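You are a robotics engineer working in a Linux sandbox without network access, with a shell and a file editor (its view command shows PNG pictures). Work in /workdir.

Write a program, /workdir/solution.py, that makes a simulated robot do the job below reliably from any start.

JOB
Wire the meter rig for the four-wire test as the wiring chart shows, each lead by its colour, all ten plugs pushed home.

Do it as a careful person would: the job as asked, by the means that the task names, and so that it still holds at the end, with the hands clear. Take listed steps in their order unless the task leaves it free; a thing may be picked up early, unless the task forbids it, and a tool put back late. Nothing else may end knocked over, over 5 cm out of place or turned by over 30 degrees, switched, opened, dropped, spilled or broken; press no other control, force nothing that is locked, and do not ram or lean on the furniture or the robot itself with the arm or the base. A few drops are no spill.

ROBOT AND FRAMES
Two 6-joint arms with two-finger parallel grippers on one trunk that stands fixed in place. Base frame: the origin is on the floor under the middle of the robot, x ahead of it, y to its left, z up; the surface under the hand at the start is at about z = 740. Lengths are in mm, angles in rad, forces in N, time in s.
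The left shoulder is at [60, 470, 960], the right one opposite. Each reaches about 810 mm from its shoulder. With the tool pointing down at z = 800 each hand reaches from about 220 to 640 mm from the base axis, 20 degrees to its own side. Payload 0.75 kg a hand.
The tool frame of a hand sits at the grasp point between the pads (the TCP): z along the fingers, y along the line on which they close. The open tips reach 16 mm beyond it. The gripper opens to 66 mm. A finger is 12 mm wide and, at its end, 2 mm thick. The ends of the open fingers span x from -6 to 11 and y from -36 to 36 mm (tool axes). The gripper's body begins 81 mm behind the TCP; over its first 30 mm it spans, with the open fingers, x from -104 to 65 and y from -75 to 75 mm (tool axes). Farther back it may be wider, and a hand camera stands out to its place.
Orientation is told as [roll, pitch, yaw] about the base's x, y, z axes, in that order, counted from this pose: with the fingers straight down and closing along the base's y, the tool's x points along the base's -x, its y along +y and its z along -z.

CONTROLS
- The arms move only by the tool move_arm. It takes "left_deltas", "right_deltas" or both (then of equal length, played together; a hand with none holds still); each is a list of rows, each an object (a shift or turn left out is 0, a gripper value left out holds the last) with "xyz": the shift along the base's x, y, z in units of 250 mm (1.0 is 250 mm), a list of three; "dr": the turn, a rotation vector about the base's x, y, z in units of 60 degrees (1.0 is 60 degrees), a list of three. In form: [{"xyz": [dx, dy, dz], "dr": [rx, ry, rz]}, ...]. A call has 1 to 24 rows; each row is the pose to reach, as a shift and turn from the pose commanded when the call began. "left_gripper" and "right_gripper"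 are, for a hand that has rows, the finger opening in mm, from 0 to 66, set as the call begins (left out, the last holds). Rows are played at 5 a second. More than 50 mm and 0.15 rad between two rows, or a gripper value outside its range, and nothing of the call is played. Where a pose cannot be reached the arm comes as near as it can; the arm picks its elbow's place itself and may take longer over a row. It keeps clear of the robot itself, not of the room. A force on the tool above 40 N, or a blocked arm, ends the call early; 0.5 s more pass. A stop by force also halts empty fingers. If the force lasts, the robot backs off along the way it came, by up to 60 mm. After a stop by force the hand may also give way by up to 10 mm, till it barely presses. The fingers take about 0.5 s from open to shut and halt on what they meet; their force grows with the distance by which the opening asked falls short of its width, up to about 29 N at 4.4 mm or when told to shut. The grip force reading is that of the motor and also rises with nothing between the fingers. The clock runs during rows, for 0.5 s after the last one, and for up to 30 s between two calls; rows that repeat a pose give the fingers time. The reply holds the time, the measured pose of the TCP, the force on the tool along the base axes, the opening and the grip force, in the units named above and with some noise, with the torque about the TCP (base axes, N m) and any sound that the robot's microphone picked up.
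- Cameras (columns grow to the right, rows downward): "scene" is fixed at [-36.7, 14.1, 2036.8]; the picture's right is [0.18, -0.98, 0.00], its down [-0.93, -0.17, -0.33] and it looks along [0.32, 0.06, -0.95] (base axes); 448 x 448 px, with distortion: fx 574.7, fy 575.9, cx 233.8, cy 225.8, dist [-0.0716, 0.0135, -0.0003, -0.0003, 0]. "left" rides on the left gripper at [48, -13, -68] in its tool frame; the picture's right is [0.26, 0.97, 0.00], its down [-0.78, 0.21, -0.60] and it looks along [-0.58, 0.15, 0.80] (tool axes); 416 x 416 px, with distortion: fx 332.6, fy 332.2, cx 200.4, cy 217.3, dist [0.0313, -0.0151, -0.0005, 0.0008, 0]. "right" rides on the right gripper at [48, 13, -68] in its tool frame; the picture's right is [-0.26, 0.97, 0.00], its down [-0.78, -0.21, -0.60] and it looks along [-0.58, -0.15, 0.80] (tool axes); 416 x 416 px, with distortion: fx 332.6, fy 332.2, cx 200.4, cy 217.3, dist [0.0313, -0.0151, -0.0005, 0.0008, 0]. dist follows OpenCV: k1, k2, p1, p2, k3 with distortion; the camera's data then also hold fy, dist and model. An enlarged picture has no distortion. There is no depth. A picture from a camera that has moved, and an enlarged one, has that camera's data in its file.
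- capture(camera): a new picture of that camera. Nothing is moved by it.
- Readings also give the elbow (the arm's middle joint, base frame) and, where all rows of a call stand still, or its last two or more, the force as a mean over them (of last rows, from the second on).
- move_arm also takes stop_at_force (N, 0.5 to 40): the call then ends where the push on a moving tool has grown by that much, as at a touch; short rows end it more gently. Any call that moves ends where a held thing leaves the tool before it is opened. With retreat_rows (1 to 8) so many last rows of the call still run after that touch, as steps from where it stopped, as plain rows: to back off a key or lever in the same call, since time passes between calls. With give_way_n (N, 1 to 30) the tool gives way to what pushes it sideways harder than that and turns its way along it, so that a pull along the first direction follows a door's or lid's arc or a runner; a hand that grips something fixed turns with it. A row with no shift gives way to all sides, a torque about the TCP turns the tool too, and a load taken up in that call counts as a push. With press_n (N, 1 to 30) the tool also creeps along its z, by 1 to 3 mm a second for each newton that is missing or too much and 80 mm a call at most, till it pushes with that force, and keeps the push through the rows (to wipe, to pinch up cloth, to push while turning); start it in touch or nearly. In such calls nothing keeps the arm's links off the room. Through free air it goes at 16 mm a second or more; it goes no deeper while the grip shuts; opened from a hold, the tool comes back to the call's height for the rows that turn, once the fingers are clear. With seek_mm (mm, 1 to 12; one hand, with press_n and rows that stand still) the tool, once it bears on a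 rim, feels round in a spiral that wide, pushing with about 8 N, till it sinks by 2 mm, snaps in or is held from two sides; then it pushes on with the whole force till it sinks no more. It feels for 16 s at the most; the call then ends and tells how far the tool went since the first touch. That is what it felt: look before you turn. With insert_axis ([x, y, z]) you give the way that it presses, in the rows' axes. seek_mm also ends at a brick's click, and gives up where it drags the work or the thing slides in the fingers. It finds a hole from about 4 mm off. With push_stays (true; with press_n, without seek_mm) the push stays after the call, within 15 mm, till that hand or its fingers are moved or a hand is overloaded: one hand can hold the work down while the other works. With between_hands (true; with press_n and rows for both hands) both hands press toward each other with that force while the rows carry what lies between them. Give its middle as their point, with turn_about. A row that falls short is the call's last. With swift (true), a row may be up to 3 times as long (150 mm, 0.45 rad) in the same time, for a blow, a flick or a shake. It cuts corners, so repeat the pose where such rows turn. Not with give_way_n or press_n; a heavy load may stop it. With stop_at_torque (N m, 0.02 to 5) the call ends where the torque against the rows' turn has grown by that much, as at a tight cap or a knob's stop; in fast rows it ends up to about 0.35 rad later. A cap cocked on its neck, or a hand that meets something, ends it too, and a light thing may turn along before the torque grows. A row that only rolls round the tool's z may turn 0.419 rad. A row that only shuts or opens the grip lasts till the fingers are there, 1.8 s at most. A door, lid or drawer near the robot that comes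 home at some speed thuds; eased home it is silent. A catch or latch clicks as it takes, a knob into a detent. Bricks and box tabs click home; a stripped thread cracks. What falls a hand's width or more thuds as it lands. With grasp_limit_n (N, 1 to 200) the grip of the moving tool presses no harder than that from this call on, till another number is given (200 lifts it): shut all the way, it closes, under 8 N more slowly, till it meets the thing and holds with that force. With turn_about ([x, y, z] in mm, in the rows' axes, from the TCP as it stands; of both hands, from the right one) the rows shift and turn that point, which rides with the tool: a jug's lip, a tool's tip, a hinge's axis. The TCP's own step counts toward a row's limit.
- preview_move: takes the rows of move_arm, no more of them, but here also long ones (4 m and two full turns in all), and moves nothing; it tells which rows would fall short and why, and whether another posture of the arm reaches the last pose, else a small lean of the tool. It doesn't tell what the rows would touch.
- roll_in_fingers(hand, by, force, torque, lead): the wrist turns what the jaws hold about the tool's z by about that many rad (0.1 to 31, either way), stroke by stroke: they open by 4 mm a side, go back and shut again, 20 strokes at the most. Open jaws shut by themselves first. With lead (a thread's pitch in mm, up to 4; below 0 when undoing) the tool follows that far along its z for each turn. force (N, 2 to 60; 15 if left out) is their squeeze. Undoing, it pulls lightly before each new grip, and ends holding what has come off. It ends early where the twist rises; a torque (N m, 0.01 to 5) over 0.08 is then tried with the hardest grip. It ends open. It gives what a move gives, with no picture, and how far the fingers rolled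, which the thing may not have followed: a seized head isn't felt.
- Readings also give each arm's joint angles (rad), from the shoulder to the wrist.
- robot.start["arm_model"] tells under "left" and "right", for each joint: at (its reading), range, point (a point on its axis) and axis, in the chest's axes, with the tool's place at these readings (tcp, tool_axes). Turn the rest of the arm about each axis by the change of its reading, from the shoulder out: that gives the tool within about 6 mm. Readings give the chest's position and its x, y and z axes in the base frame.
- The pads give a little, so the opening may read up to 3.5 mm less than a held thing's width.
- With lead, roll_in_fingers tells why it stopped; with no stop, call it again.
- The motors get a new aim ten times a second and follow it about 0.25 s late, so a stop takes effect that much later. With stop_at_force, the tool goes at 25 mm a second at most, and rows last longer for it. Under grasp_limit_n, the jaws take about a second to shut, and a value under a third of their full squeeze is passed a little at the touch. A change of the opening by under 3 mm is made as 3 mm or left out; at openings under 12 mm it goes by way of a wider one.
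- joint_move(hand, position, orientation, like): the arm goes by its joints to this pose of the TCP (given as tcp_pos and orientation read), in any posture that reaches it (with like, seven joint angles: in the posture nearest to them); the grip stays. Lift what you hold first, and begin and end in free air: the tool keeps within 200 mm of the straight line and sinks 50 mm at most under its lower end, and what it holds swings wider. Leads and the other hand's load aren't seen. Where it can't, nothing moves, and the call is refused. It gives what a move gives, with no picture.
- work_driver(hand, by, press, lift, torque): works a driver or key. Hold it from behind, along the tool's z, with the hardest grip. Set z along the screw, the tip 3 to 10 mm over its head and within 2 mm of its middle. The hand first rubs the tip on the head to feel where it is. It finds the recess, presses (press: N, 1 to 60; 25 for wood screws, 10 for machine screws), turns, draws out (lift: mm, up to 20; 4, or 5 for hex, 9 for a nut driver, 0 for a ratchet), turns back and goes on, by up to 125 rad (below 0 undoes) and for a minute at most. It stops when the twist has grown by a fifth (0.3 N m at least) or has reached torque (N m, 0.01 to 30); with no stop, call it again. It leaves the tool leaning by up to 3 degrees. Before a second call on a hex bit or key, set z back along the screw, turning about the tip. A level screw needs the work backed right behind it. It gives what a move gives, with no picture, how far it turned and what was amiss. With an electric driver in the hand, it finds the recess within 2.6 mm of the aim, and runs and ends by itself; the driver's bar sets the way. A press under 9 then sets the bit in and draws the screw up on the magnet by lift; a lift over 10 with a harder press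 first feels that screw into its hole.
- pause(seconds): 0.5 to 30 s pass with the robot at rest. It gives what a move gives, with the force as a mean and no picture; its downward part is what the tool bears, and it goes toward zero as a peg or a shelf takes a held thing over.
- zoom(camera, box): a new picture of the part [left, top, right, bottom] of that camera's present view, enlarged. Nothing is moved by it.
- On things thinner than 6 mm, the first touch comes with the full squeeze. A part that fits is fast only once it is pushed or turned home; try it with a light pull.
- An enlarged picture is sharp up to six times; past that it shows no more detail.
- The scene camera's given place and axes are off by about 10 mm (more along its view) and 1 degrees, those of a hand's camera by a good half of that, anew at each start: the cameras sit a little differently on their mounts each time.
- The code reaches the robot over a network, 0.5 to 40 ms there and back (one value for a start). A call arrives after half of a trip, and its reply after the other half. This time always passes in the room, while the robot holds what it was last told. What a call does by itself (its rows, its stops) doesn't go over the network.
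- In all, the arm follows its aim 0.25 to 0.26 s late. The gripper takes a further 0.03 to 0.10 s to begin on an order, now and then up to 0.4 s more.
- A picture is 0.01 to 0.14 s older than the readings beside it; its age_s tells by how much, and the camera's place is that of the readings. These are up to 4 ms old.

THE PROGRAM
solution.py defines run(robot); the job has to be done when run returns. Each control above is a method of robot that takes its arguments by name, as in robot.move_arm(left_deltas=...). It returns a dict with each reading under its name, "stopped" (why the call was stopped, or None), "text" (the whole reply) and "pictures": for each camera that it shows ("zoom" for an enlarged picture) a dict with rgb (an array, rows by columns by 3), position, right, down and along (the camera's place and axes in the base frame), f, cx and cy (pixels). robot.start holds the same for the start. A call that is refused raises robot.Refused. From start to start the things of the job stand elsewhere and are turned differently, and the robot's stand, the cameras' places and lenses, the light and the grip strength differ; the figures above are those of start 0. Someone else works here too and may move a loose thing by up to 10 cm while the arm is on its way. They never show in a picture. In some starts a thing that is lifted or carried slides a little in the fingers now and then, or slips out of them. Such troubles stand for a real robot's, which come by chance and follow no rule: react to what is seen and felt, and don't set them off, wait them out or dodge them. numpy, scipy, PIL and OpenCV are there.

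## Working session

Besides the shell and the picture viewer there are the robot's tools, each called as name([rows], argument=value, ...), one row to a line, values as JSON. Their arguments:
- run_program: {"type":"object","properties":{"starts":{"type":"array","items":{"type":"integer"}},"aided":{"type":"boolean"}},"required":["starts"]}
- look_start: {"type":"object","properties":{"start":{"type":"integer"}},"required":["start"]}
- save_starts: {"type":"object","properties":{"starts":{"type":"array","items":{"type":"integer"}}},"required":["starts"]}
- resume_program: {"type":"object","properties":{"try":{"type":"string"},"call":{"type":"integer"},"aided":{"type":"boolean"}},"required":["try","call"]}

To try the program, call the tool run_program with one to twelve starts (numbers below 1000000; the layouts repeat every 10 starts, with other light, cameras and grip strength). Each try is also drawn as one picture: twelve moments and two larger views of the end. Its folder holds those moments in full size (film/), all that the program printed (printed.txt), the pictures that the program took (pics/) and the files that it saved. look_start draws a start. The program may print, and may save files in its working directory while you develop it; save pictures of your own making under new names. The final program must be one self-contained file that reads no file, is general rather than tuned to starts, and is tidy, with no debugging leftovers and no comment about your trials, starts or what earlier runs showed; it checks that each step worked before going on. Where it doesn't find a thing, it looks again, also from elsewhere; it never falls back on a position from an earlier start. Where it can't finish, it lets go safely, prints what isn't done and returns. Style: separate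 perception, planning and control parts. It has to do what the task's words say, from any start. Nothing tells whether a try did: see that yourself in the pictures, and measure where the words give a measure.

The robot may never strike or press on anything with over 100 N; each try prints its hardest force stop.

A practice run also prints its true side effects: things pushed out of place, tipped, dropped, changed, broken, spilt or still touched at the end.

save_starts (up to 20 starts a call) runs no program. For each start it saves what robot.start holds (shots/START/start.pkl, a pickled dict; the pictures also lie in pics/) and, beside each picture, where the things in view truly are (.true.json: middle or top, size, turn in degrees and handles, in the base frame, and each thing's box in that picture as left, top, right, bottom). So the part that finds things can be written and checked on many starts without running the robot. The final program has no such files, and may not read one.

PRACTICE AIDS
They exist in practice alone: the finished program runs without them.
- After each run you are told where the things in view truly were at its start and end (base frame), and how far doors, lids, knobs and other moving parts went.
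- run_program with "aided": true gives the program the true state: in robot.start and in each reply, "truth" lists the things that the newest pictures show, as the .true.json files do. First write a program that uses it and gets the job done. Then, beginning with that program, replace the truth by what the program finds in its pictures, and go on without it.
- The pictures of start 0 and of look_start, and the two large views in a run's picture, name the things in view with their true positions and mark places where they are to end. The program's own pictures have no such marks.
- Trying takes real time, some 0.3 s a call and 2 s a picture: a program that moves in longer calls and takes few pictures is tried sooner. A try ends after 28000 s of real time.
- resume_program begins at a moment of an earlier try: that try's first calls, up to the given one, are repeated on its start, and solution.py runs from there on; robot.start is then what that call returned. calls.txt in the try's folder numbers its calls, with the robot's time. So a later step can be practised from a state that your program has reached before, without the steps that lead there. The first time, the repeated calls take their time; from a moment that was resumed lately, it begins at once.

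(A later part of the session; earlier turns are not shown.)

View /workdir/my/a.png

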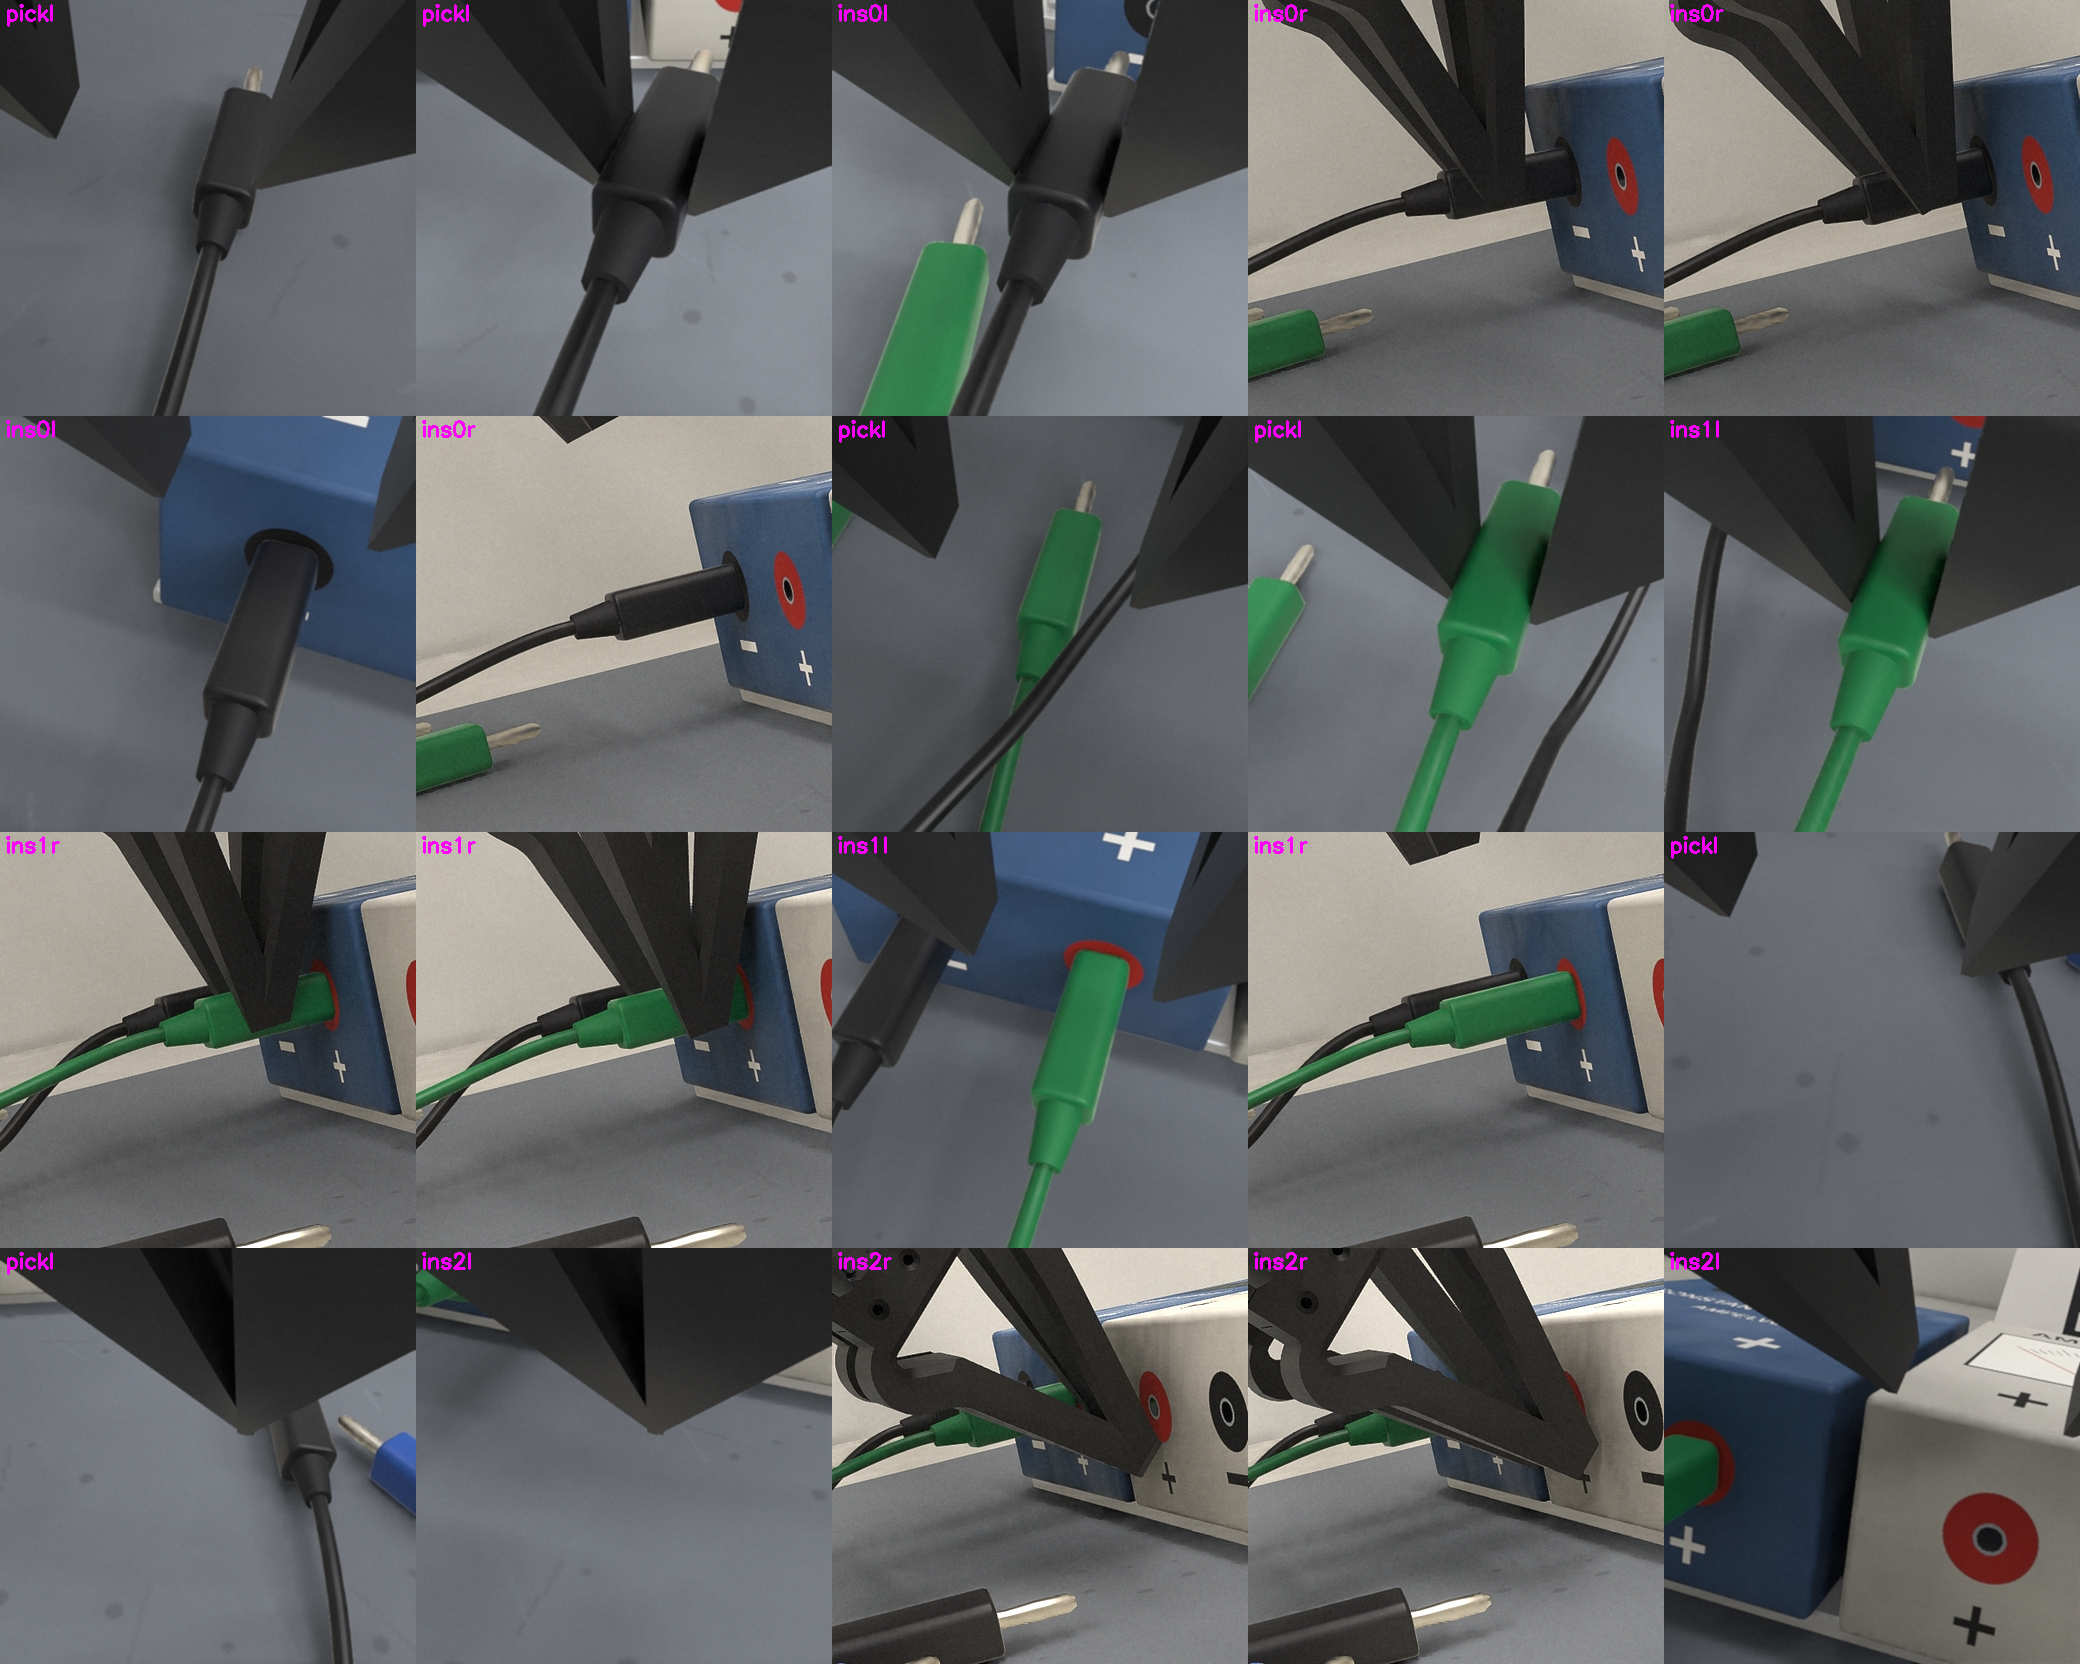

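```bash
cd /workdir && ls -la src exp my runs && wc -l src/*.py exp/*.py && cat build.sh
```

```text
exp:
total 64
drwxr-xr-x 2 agent agent 4096 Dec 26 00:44 .
drwxr-xr-x 9 agent agent 4096 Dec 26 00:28 ..
-rw-r--r-- 1 agent agent 2197 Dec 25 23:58 base.py
-rw-r--r-- 1 agent agent 4540 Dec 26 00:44 cal.py
-rw-r--r-- 1 agent agent 2821 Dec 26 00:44 e10.py
-rw-r--r-- 1 agent agent  565 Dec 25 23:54 e2.py
-rw-r--r-- 1 agent agent 1105 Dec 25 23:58 e3.py
-rw-r--r-- 1 agent agent 1456 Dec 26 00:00 e4.py
-rw-r--r-- 1 agent agent  810 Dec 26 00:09 e5.py
-rw-r--r-- 1 agent agent 3722 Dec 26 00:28 e6.py
-rw-r--r-- 1 agent agent 1147 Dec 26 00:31 e7.py
-rw-r--r-- 1 agent agent 1667 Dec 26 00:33 e8.py
-rw-r--r-- 1 agent agent 2019 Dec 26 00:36 e9.py
-rw-r--r-- 1 agent agent 1390 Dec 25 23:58 kin.py
-rw-r--r-- 1 agent agent  555 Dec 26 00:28 spy.py

my:
total 19988
drwxr-xr-x 2 agent agent    4096 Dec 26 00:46 .
drwxr-xr-x 9 agent agent    4096 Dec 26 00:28 ..
-rw-r--r-- 1 agent agent 4429806 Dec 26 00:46 a.png
-rw-r--r-- 1 agent agent 1650320 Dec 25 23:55 b.png
-rw-r--r-- 1 agent agent     591 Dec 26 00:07 cal1.pkl
-rw-r--r-- 1 agent agent    2323 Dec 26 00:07 cal1.py
-rw-r--r-- 1 agent agent    3766 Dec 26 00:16 fing.py
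-rw-r--r-- 1 agent agent     907 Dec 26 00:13 fing2.py
-rw-r--r-- 1 agent agent     278 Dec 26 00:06 frame.pkl
-rw-r--r-- 1 agent agent    1079 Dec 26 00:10 geo.py
-rw-r--r-- 1 agent agent     993 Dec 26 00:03 id1.py
-rw-r--r-- 1 agent agent    1388 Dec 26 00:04 id2.py
-rw-r--r-- 1 agent agent     832 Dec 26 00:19 lib.py
-rw-r--r-- 1 agent agent    1378 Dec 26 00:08 meas.py
-rw-r--r-- 1 agent agent 4925290 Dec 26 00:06 rect.npz
-rw-r--r-- 1 agent agent    2168 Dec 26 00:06 rect.py
-rw-r--r-- 1 agent agent    6522 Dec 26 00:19 rigposes.pkl
-rw-r--r-- 1 agent agent 2492266 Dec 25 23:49 scenes0.png
-rw-r--r-- 1 agent agent 2610239 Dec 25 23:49 scenes1.png
-rw-r--r-- 1 agent agent 1243646 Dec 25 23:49 scenes2.png
-rw-r--r-- 1 agent agent 2963745 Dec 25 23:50 scenes3.png
-rw-r--r-- 1 agent agent   14589 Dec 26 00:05 sfm.pkl
-rw-r--r-- 1 agent agent    4189 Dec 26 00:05 sfm.py
-rw-r--r-- 1 agent agent     884 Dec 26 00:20 t_fing.py
-rw-r--r-- 1 agent agent     298 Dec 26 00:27 t_mv.py
-rw-r--r-- 1 agent agent     720 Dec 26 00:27 t_mv2.py
-rw-r--r-- 1 agent agent     891 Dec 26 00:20 t_plug.py
-rw-r--r-- 1 agent agent    2328 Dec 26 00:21 t_plug2.py
-rw-r--r-- 1 agent agent    1859 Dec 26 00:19 t_rig.py
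-rw-r--r-- 1 agent agent     368 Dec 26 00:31 t_s.py
-rw-r--r-- 1 agent agent     479 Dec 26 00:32 t_s2.py
-rw-r--r-- 1 agent agent    1087 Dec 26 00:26 t_search.py
-rw-r--r-- 1 agent agent     375 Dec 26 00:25 t_starts.py
-rw-r--r-- 1 agent agent     307 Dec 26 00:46 v11.py
-rw-r--r-- 1 agent agent     779 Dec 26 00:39 v11b.py
-rw-r--r-- 1 agent agent     992 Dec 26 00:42 v11c.py

runs:
total 64
drwxr-xr-x 16 agent agent 4096 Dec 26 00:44 .
drwxr-xr-x  9 agent agent 4096 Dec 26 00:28 ..
drwxr-xr-x  3 agent agent 4096 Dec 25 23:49 002_start1
drwxr-xr-x  4 agent agent 4096 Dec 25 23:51 003_start0
drwxr-xr-x  4 agent agent 4096 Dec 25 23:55 004_start0
drwxr-xr-x  4 agent agent 4096 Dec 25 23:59 005_start0
drwxr-xr-x  4 agent agent 4096 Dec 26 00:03 006_start0
drwxr-xr-x  4 agent agent 4096 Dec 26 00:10 007_start0
drwxr-xr-x  4 agent agent 4096 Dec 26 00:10 007_start1
drwxr-xr-x  4 agent agent 4096 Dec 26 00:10 007_start2
drwxr-xr-x  4 agent agent 4096 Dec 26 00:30 008_start0
drwxr-xr-x  4 agent agent 4096 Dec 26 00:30 008_start6
drwxr-xr-x  4 agent agent 4096 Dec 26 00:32 009_start0
drwxr-xr-x  4 agent agent 4096 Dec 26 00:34 010_start0
drwxr-xr-x  4 agent agent 4096 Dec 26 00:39 011_start0
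drwxr-xr-x  4 agent agent 4096 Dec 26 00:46 012_start0

src:
total 60
drwxr-xr-x 2 agent agent 4096 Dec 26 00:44 .
drwxr-xr-x 9 agent agent 4096 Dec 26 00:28 ..
-rw-r--r-- 1 agent agent 1153 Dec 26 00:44 00_head.py
-rw-r--r-- 1 agent agent 4316 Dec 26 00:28 10_geometry.py
-rw-r--r-- 1 agent agent 7987 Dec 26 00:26 20_edges.py
-rw-r--r-- 1 agent agent 6353 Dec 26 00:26 22_models.py
-rw-r--r-- 1 agent agent 4751 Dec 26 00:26 24_rig.py
-rw-r--r-- 1 agent agent 5262 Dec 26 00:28 30_calibration.py
-rw-r--r-- 1 agent agent 6589 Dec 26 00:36 50_hand.py
   33 src/00_head.py
  120 src/10_geometry.py
  156 src/20_edges.py
  144 src/22_models.py
   93 src/24_rig.py
  113 src/30_calibration.py
  135 src/50_hand.py
   38 exp/base.py
   78 exp/cal.py
   44 exp/e10.py
   10 exp/e2.py
   23 exp/e3.py
   30 exp/e4.py
   17 exp/e5.py
   64 exp/e6.py
   23 exp/e7.py
   35 exp/e8.py
   37 exp/e9.py
   27 exp/kin.py
   14 exp/spy.py
 1234 total
#!/bin/bash
# usage: build.sh [extra files appended after src]
cd /workdir
python3 - "$@" <<'P'
import glob,sys
parts=[open(f).read().strip('\n') for f in sorted(glob.glob('src/*.py'))+sys.argv[1:]]
open('solution.py','w').write('\n\n\n'.join(parts)+'\n')
P
python3 -c "import ast;ast.parse(open('/workdir/solution.py').read())" && wc -l solution.py
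```

```bash
cd /workdir && cat src/00_head.py src/10_geometry.py src/20_edges.py src/22_models.py
```

```text
"""Wire the meter rig for the four-wire test with five patch leads.

Lengths are in mm and angles in rad; a pose is a 4 x 4 matrix in the base frame.
A plug's frame sits on the front of its body with x along the pin. The rig's frame
sits mid-way along the row of sockets with x into them, y to the left and z up.
"""

from collections import namedtuple

import cv2
import numpy as np
from scipy.optimize import least_squares
from scipy.spatial import ConvexHull
from scipy.spatial.transform import Rotation

SIDES = {"left": 1.0, "right": -1.0}
FINGERS_DOWN = np.diag([-1.0, 1.0, -1.0])
ELBOW_STRAIGHT = 0.21
PICTURE_SIZE = 416
EDGES_PER_CLUE = 6.0
TABLE_Z = 740.0

# A finger's end in the tool frame.
TIP_Z, TIP_FRONT, TIP_REAR, TIP_THICKNESS = 15.1, -1.3, 8.7, 1.7

# The plugs.
BODY_LENGTH, BODY_HALF, PIN_LENGTH, PLUG_LENGTH = 32.0, 6.0, 16.5, 42.0

# The rig: its sockets from left to right, and the heights of its top and foot over them.
SOCKET_Y = (213.0, 173.0, 111.0, 71.0, 9.0, -31.0, -71.0, -111.0, -173.0, -213.0)
RED_SOCKETS = (1, 2, 4, 5, 8)
RIG_TOP, RIG_FOOT, RIG_DEPTH, RIG_HALF = 22.0, -34.0, 110.0, 241.0
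SOCKET_Z = TABLE_Z - RIG_FOOT
# ======================================================================
# Geometry
# ======================================================================

X, Y, Z = np.eye(3)
POSE_SCALE = np.array([1.0, 1.0, 1.0, 0.005, 0.005, 0.005])


def turn(rotvec):
    """Rotation matrix of a rotation vector."""
    return cv2.Rodrigues(np.asarray(rotvec, float))[0]


def pose_of(rotation=np.eye(3), position=(0.0, 0.0, 0.0)):
    pose = np.eye(4)
    pose[:3, :3], pose[:3, 3] = rotation, position
    return pose


def step_pose(step):
    """Pose of a six-vector: shift, then rotation vector."""
    return pose_of(turn(step[3:6]), step[:3])


def pose_step(pose):
    """Six-vector of a pose; the inverse of step_pose."""
    return np.r_[pose[:3, 3], Rotation.from_matrix(pose[:3, :3]).as_rotvec()]


def inverse(pose):
    return pose_of(pose[:3, :3].T, -pose[:3, :3].T @ pose[:3, 3])


def apply(pose, points):
    return np.asarray(points, float) @ pose[:3, :3].T + pose[:3, 3]


def shifted(pose, shift):
    """The pose moved along the base axes."""
    return pose_of(pose[:3, :3], pose[:3, 3] + np.asarray(shift, float))


def along(pose, distance):
    """The pose moved along its own x."""
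    return shifted(pose, distance * pose[:3, 0])


def flat_pose(x, y, z, heading):
    return pose_of(turn(heading * Z), (x, y, z))


def heading_of(pose):
    return np.arctan2(pose[1, 0], pose[0, 0])


def pose_gap(start, end):
    """Shift and turn, both in base axes, that take one pose to another."""
    return np.r_[end[:3, 3] - start[:3, 3], Rotation.from_matrix(end[:3, :3] @ start[:3, :3].T).as_rotvec()]


def blend(start, end, share):
    gap = pose_gap(start, end) * share
    return pose_of(turn(gap[3:]) @ start[:3, :3], start[:3, 3] + gap[:3])


def unit(vectors):
    vectors = np.asarray(vectors, float)
    return vectors / np.maximum(np.linalg.norm(vectors, axis=-1, keepdims=True), 1e-12)


def tool_rotation(heading=0.0, pitch=0.0, roll=0.0):
    """Fingers down, leaned forward by pitch, rolled about the heading, then headed."""
    return turn(heading * Z) @ turn(roll * X) @ turn(-pitch * Y) @ FINGERS_DOWN


class Kinematics:
    """The six joints of one arm, as the robot describes them."""

    MOVING = [0, 1, 3, 4, 5, 6]
    LEVER = np.array([1.0, 1.0, 1.0, 200.0, 200.0, 200.0])

    def __init__(self, start, side):
        model = start["arm_model"][side]
        chest = pose_of(position=np.round(start["chest position"]))
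        self.rest = np.array(model["at"])[self.MOVING]
        self.points = apply(chest, model["point"])[self.MOVING]
        self.axes = unit(np.array(model["axis"])[self.MOVING])
        self.low, self.high = np.array(model["range"])[self.MOVING].T
        self.low[2] = ELBOW_STRAIGHT
        self.tool = chest @ pose_of(Rotation.from_matrix(np.transpose(model["tool_axes"])).as_matrix(), model["tcp"])

    def chain(self, angles):
        """Tool pose, and the joints' points and axes, at these angles."""
        link, points, axes = np.eye(4), [], []
        for point, axis, angle in zip(self.points, self.axes, angles - self.rest):
            points.append(link[:3, :3] @ point + link[:3, 3])
            axes.append(link[:3, :3] @ axis)
            rotation = turn(axis * angle)
            link = link @ pose_of(rotation, point - rotation @ point)
        return link @ self.tool, np.array(points), np.array(axes)

    def forward(self, angles):
        return self.chain(angles)[0]

    def jacobian(self, angles):
        tool, points, axes = self.chain(angles)
        return tool, np.vstack([np.cross(axes, tool[:3, 3] - points).T, axes.T])

    def solve(self, pose, guess):
        """Angles nearest the guess that give the pose, and the miss in mm."""
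        angles, miss = np.array(guess, float), np.inf
        for _ in range(40):
            tool, jacobian = self.jacobian(angles)
            error, jacobian = pose_gap(tool, pose) * self.LEVER, jacobian * self.LEVER[:, None]
            last, miss = miss, np.linalg.norm(error)
            if miss < 0.01 or abs(last - miss) < 1e-3 * miss:
                break
            step = np.linalg.solve(jacobian.T @ jacobian + np.eye(6), jacobian.T @ error)
            angles = np.clip(angles + step * min(1.0, 0.4 / np.abs(step).max()), self.low, self.high)
        return angles, miss
# ======================================================================
# Perception: pictures and edge fitting
# ======================================================================


class Picture:
    """An undistorted picture, the pose of its camera and the solids that stand in its way."""

    def __init__(self, data, pose, blockers=()):
        self.rgb = data["rgb"].astype(np.float32)
        self.f, self.centre = data["f"], np.array([data["cx"], data["cy"]])
        self.pose, self.blockers = pose, blockers
        self.blurred = {}

    def project(self, points):
        local = apply(inverse(self.pose), points)
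        return local[..., :2] / np.maximum(local[..., 2:], 1.0) * self.f + self.centre

    def shows(self, points, margin=0.0):
        """Which points are in the picture and clear, by the margin, of what stands in its way."""
        pixels = self.project(points)
        shown = np.all((pixels >= 3.0) & (pixels <= PICTURE_SIZE - 4.0), axis=-1)
        for solid in self.blockers:
            shown[shown] = ~solid.crossed(self.pose[:3, 3], points[shown], margin)
        return shown

    def clear_map(self, step=4):
        """One for each pixel that looks past the fingers, else zero."""
        pixels = np.stack(np.meshgrid(*[np.arange(step / 2, PICTURE_SIZE, step)] * 2), axis=-1)
        sight = np.concatenate([(pixels - self.centre) / self.f, np.ones_like(pixels[..., :1])], axis=-1)
        clear = self.shows(apply(self.pose, 200.0 * sight), 2.5).astype(np.float32)
        return cv2.resize(clear, (PICTURE_SIZE, PICTURE_SIZE), interpolation=cv2.INTER_NEAREST)

    def sample(self, pixels, blur):
        """Colours at a two-dimensional array of pixels."""
        blur = round(blur, 1)
        if blur not in self.blurred:
            self.blurred[blur] = cv2.GaussianBlur(self.rgb, (0, 0), blur)
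        return cv2.remap(self.blurred[blur], pixels.astype(np.float32), None, cv2.INTER_LINEAR,
                         borderMode=cv2.BORDER_REPLICATE)


def reported_camera(data):
    axes = np.transpose([data["right"], data["down"], data["along"]])
    return pose_of(Rotation.from_matrix(axes).as_matrix(), data["position"])


class Solid:
    """A convex body given by its corners."""

    def __init__(self, corners):
        self.corners = np.asarray(corners, float)
        self.planes = np.unique(ConvexHull(self.corners).equations.round(5), axis=0)

    def crossed(self, eye, points, margin=0.0, beyond=False):
        """Which lines of sight from the eye to the points (or on past them) meet the body."""
        height = self.planes[:, :3] @ eye + self.planes[:, 3] - margin
        rate = (points - eye) @ self.planes[:, :3].T
        at = -height / np.where(np.abs(rate) < 1e-9, 1e-9, rate)
        enter = np.where(rate < 0, at, 0.0).max(-1)
        leave = np.where(rate >= 0, at, np.inf).min(-1)
        return enter < (leave if beyond else np.minimum(leave, 1.0))

    def outline(self, eye, spacing):
        """Points of the silhouette from the eye, with their outward directions."""
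        sight = self.corners - eye
        ahead = unit(unit(sight).mean(0))
        across = np.linalg.svd(ahead[None])[2][1:]
        flat = sight @ across.T / (sight @ ahead)[:, None]
        ring = self.corners[ConvexHull(flat).vertices]
        edges = np.roll(ring, -1, axis=0) - ring
        ends = np.r_[0.0, np.cumsum(np.linalg.norm(edges, axis=1))]
        walked = np.arange(spacing / 2, ends[-1], spacing)
        index = np.searchsorted(ends, walked) - 1
        points = ring[index] + unit(edges[index]) * (walked - ends[index])[:, None]
        outward = unit(np.cross(edges[index], points - eye))
        outward *= np.sign(np.sum(outward * (points - self.corners.mean(0)), axis=1))[:, None]
        return points, outward, unit(edges[index])


Edges = namedtuple("Edges", "points outward tangents contrast")
Fit = namedtuple("Fit", "pose information found share")


def join_edges(parts):
    return Edges(*(np.vstack(column) for column in zip(*parts)))


def pick_edges(edges, keep):
    return Edges(*(column[keep] for column in edges))


def search_edges(picture, pixels, normals, contrast, reach):
    """Distance along each normal to where the colour falls by its contrast, and the step's size."""
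    blur = max(0.7, reach / 8.0)
    spacing = max(0.5, reach / 12.0)
    count = int(np.ceil(reach / spacing))
    offsets = np.arange(-count - 2, count + 3) * spacing
    profile = picture.sample(pixels[:, None] + offsets[None, :, None] * normals[:, None], blur)
    level = np.einsum("nkc,nc->nk", profile, contrast)
    fall = (level[:, :-2] - level[:, 2:]) / (2 * spacing) * 2.5 * np.hypot(blur, 0.8)
    offsets = offsets[1:-1]
    peak = (fall[:, 1:-1] >= fall[:, :-2]) & (fall[:, 1:-1] >= fall[:, 2:])
    favour = np.exp(-0.5 * (offsets[1:-1] / reach) ** 2)
    best = np.argmax(np.where(peak, fall[:, 1:-1] * favour, -np.inf), axis=1) + 1
    rows = np.arange(len(best))
    before, top, after = fall[rows, best - 1], fall[rows, best], fall[rows, best + 1]
    fine = 0.5 * (before - after) / np.minimum(before - 2 * top + after, -1e-6)
    return offsets[best] + np.clip(fine, -1, 1) * spacing, np.where(peak.any(1), top, 0.0)


def fit_edges(views, guess, spread, reaches, prior=None, least_step=8.0, margin=1.5):
    """Pose of a model that lays its edges on those of the pictures.

    A view is a picture and a function giving the edges seen from an eye (both in model axes).
    The spread says how far the pose may lie from the prior; the reaches (mm) narrow the search.
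    """
    pose, prior = guess.copy(), guess if prior is None else prior
    stiffness = np.diag(1.0 / np.square(spread))
    information, found, share = np.zeros((6, 6)), 0, 0.0
    for reach in reaches:
        rows, misses, steps, limits = [], [], [], []
        for picture, edges_from in views:
            eye = apply(inverse(pose), picture.pose[:3, 3])
            edges = edges_from(eye)
            edges = pick_edges(edges, picture.shows(apply(pose, edges.points), margin))
            if not len(edges.points):
                continue
            pixels = picture.project(apply(pose, edges.points))
            slopes = np.stack([picture.project(apply(pose, edges.points + 0.01 * axis)) - pixels
                               for axis in (X, Y, Z)], axis=-1) / 0.01
            run = unit(np.einsum("nij,nj->ni", slopes, edges.tangents))
            normals = np.stack([run[:, 1], -run[:, 0]], axis=1)
            normals *= np.sign(np.einsum("ni,nij,nj->n", normals, slopes, edges.outward))[:, None]
            scale = picture.f / np.median(np.linalg.norm(edges.points - eye, axis=1))
            reach_px = max(2.0, reach * scale)
            miss, step = search_edges(picture, pixels, normals, edges.contrast, reach_px)
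            push = np.einsum("ni,nij->nj", normals, slopes)
            noise = max(0.5, 0.08 * scale)
            rows.append(np.hstack([push, np.cross(edges.points, push)]) / noise)
            misses.append(miss / noise)
            steps.append(step)
            limits.append(np.full(len(miss), max(1.0, 0.3 * reach_px / noise)))
        if not rows:
            return Fit(pose, information, 0, 0.0)
        rows, misses, steps, limits = np.vstack(rows), *map(np.concatenate, (misses, steps, limits))
        trust = np.clip(steps / least_step - 0.7, 0.0, 1.0) / EDGES_PER_CLUE
        change, away = np.zeros(6), pose_step(inverse(prior) @ pose)
        for widen in (3.0, 1.7, 1.0, 1.0):
            weights = trust / (1.0 + ((misses - rows @ change) / (limits * widen)) ** 2) ** 2
            information = rows.T @ (rows * weights[:, None])
            change = np.linalg.solve(information + stiffness, rows.T @ (weights * misses) - stiffness @ away)
        pose = pose @ step_pose(change)
        agree = (steps > least_step) & (np.abs(misses - rows @ change) < 2.5)
        found, share = int(agree.sum()), float(agree.mean())
    return Fit(pose, information, found, share)
# ======================================================================
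# Perception: what the fingers, the plugs and the rig look like
# ======================================================================

DARK, BLUE, WHITE, GREY = (38, 38, 38), (55, 90, 145), (205, 202, 192), (140, 143, 150)
RED, ORANGE, BRIGHT, MAT = (165, 40, 38), (245, 185, 95), (240, 238, 232), (100, 104, 112)
RIG_BOXES = ((193.0, 96.0, BLUE), (91.0, 96.0, WHITE), (-51.0, 176.0, GREY), (-193.0, 96.0, WHITE))

# What sets a lead's colour off from its surroundings, as weights on red, green and blue.
LEAD_CONTRAST = {
    "black": (-0.33, -0.33, -0.33),
    "red": (1.0, -0.5, -0.5),
    "yellow": (0.5, 0.5, -1.0),
    "green": (-0.6, 1.0, -0.4),
    "blue": (-0.6, -0.4, 1.0),
}
PIN_CONTRAST = (0.33, 0.33, 0.33)


def finger_corners(gap, sign, height):
    """Corners, in the tool frame, of the last stretch of one finger."""
    corners = []
    for up in (0.0, height):
        for x in (TIP_FRONT - 0.36 * up, TIP_REAR + 0.194 * up):
            for y in (0.099 * up, TIP_THICKNESS + 0.449 * up):
                corners.append((x, sign * (gap / 2 - 0.06 + y), TIP_Z - up))
    return np.array(corners)


def finger_solids(tool, gap):
    return [Solid(apply(tool, finger_corners(gap, sign, 85.0))) for sign in (1, -1)]


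def finger_edges(gap):
    """The fingers' silhouette near their ends."""
    solids = [Solid(finger_corners(gap, sign, 40.0)) for sign in (1, -1)]

    def edges_from(eye):
        parts = []
        for solid in solids:
            points, outward, tangents = solid.outline(eye, 0.5)
            edges = Edges(points, outward, tangents, np.tile(LEAD_CONTRAST["black"], (len(points), 1)))
            parts.append(pick_edges(edges, points[:, 2] > TIP_Z - 33.0))
        return join_edges(parts)
    return edges_from


def lathe(profile, square=0.0):
    """A solid about the x axis from (x, radius) pairs; square pushes its four quarters apart."""
    angles = np.radians(np.add.outer(np.arange(0, 360, 90), [1.0, 30.0, 60.0, 89.0])).ravel()
    ring = np.c_[np.cos(angles), np.sin(angles)]
    return Solid([(x, *point) for x, radius in profile for point in ring * radius + np.sign(ring) * square])


PLUG_BODY = lathe([(-BODY_LENGTH, 2.3), (0.6 - BODY_LENGTH, 2.9), (-0.6, 2.9), (0.0, 2.3)], BODY_HALF - 2.9)
PLUG_RELIEF = lathe([(-PLUG_LENGTH, 3.0), (-BODY_LENGTH, 4.47)])
PLUG_PIN = lathe([(0.0, 1.8), (8.0, 2.14), (PIN_LENGTH - 2.5, 2.05), (PIN_LENGTH, 1.1)])
CORD_STUB = lathe([(-PLUG_LENGTH - 15.0, 2.0), (-PLUG_LENGTH, 1.6)])


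def plug_edges(colour, with_pin=True):
    """A plug's silhouette."""
    solids = [PLUG_BODY, PLUG_RELIEF] + [PLUG_PIN] * with_pin

    def edges_from(eye):
        parts = []
        for solid in solids:
            points, outward, tangents = solid.outline(eye, 0.5)
            keep = np.hypot(points[:, 1], points[:, 2]) > (0.0 if solid is PLUG_PIN else 2.0)
            for other in solids:
                if other is not solid:
                    keep &= ~other.crossed(eye, points, 0.3, beyond=True)
            if solid is PLUG_RELIEF:
                keep &= ~CORD_STUB.crossed(eye, points, 0.3, beyond=True)
            contrast = PIN_CONTRAST if solid is PLUG_PIN else LEAD_CONTRAST[colour]
            parts.append(pick_edges(Edges(points, outward, tangents, np.tile(contrast, (len(points), 1))), keep))
        return join_edges(parts)
    return edges_from


def bar(y, v, width, height):
    return np.array([(-1, -1), (1, -1), (1, 1), (-1, 1)]) * (width / 2, height / 2) + (y, v)


def cross(y, v, size, stroke):
    long, short = size / 2, stroke / 2
    quarter = np.array([(long, -short), (long, short), (short, short)])
    return np.vstack([quarter @ np.linalg.matrix_power([[0, 1], [-1, 0]], k) for k in range(4)]) + (y, v)


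def disc(y, v, radius):
    angles = np.linspace(0, 2 * np.pi, 60, endpoint=False)
    return np.c_[np.cos(angles), np.sin(angles)] * radius + (y, v)


def rig_prints():
    """The shapes printed on the rig: (on its top?, polygon in y and x or z, colour, ground)."""
    prints = [(True, bar(193.0, 73.0, 60.0, 20.0), DARK, BLUE),
              (True, bar(-51.0, 65.0, 54.3, 14.4), ORANGE, DARK),
              (True, bar(-51.0, 65.0, 56.0, 16.1), DARK, GREY)]
    for y in (9.0, -111.0):
        prints.append((True, bar(y, 47.0, 1.2, 35.0), DARK, GREY))
    for y in (91.0, -193.0):
        prints.append((True, bar(y, 61.1, 74.4, 50.4), BRIGHT, DARK))
        prints.append((True, bar(y, 61.1, 76.0, 52.0), DARK, WHITE))
    for socket, y in enumerate(SOCKET_Y):
        ground = BLUE if socket < 2 else GREY if 4 <= socket < 8 else WHITE
        ink = BRIGHT if socket < 2 else DARK
        prints.append((False, disc(y, 0.0, 9.0), RED if socket in RED_SOCKETS else DARK, ground))
        if ground is GREY:
            continue
        if socket in RED_SOCKETS:
            prints += [(True, cross(y + 0.15, 17.1, 10.8, 2.2), ink, ground),
                       (False, cross(y + 0.15, -18.3, 8.2, 1.7), ink, ground)]
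        else:
            prints += [(True, bar(y + 0.15, 20.8, 16.2, 3.4), ink, ground),
                       (False, bar(y + 0.15, -15.4, 12.3, 2.5), ink, ground)]
    return prints


def print_edges(on_top, polygon, colour, ground):
    sides = np.roll(polygon, -1, axis=0) - polygon
    lengths = np.linalg.norm(sides, axis=1)
    places, runs = [], []
    for start, side, length in zip(polygon, sides, lengths):
        count = max(1, int((length - 1.0) / 1.2))
        steps = length / 2 + (np.arange(count) - (count - 1) / 2) * 1.2
        places.append(start + np.outer(steps, side / length))
        runs.append(np.tile(side / length, (count, 1)))
    places, runs = np.vstack(places), np.vstack(runs)
    plane = np.array([Y, X if on_top else Z])
    contrast = unit(np.subtract(colour, ground)) / np.sqrt(3.0)
    return Edges(places @ plane + on_top * RIG_TOP * Z, np.c_[runs[:, 1], -runs[:, 0]] @ plane, runs @ plane,
                 np.tile(contrast, (len(places), 1)))


RIG_EDGES = join_edges([print_edges(*shape) for shape in rig_prints()])


def rig_edges(eye):
    """The printed edges on those faces of the rig that are seen steeply enough."""
    sight = unit(eye - RIG_EDGES.points)
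    steep = np.where(RIG_EDGES.points[:, 0] > 0, sight[:, 2], -sight[:, 0])
    return pick_edges(RIG_EDGES, steep > 0.2)
```

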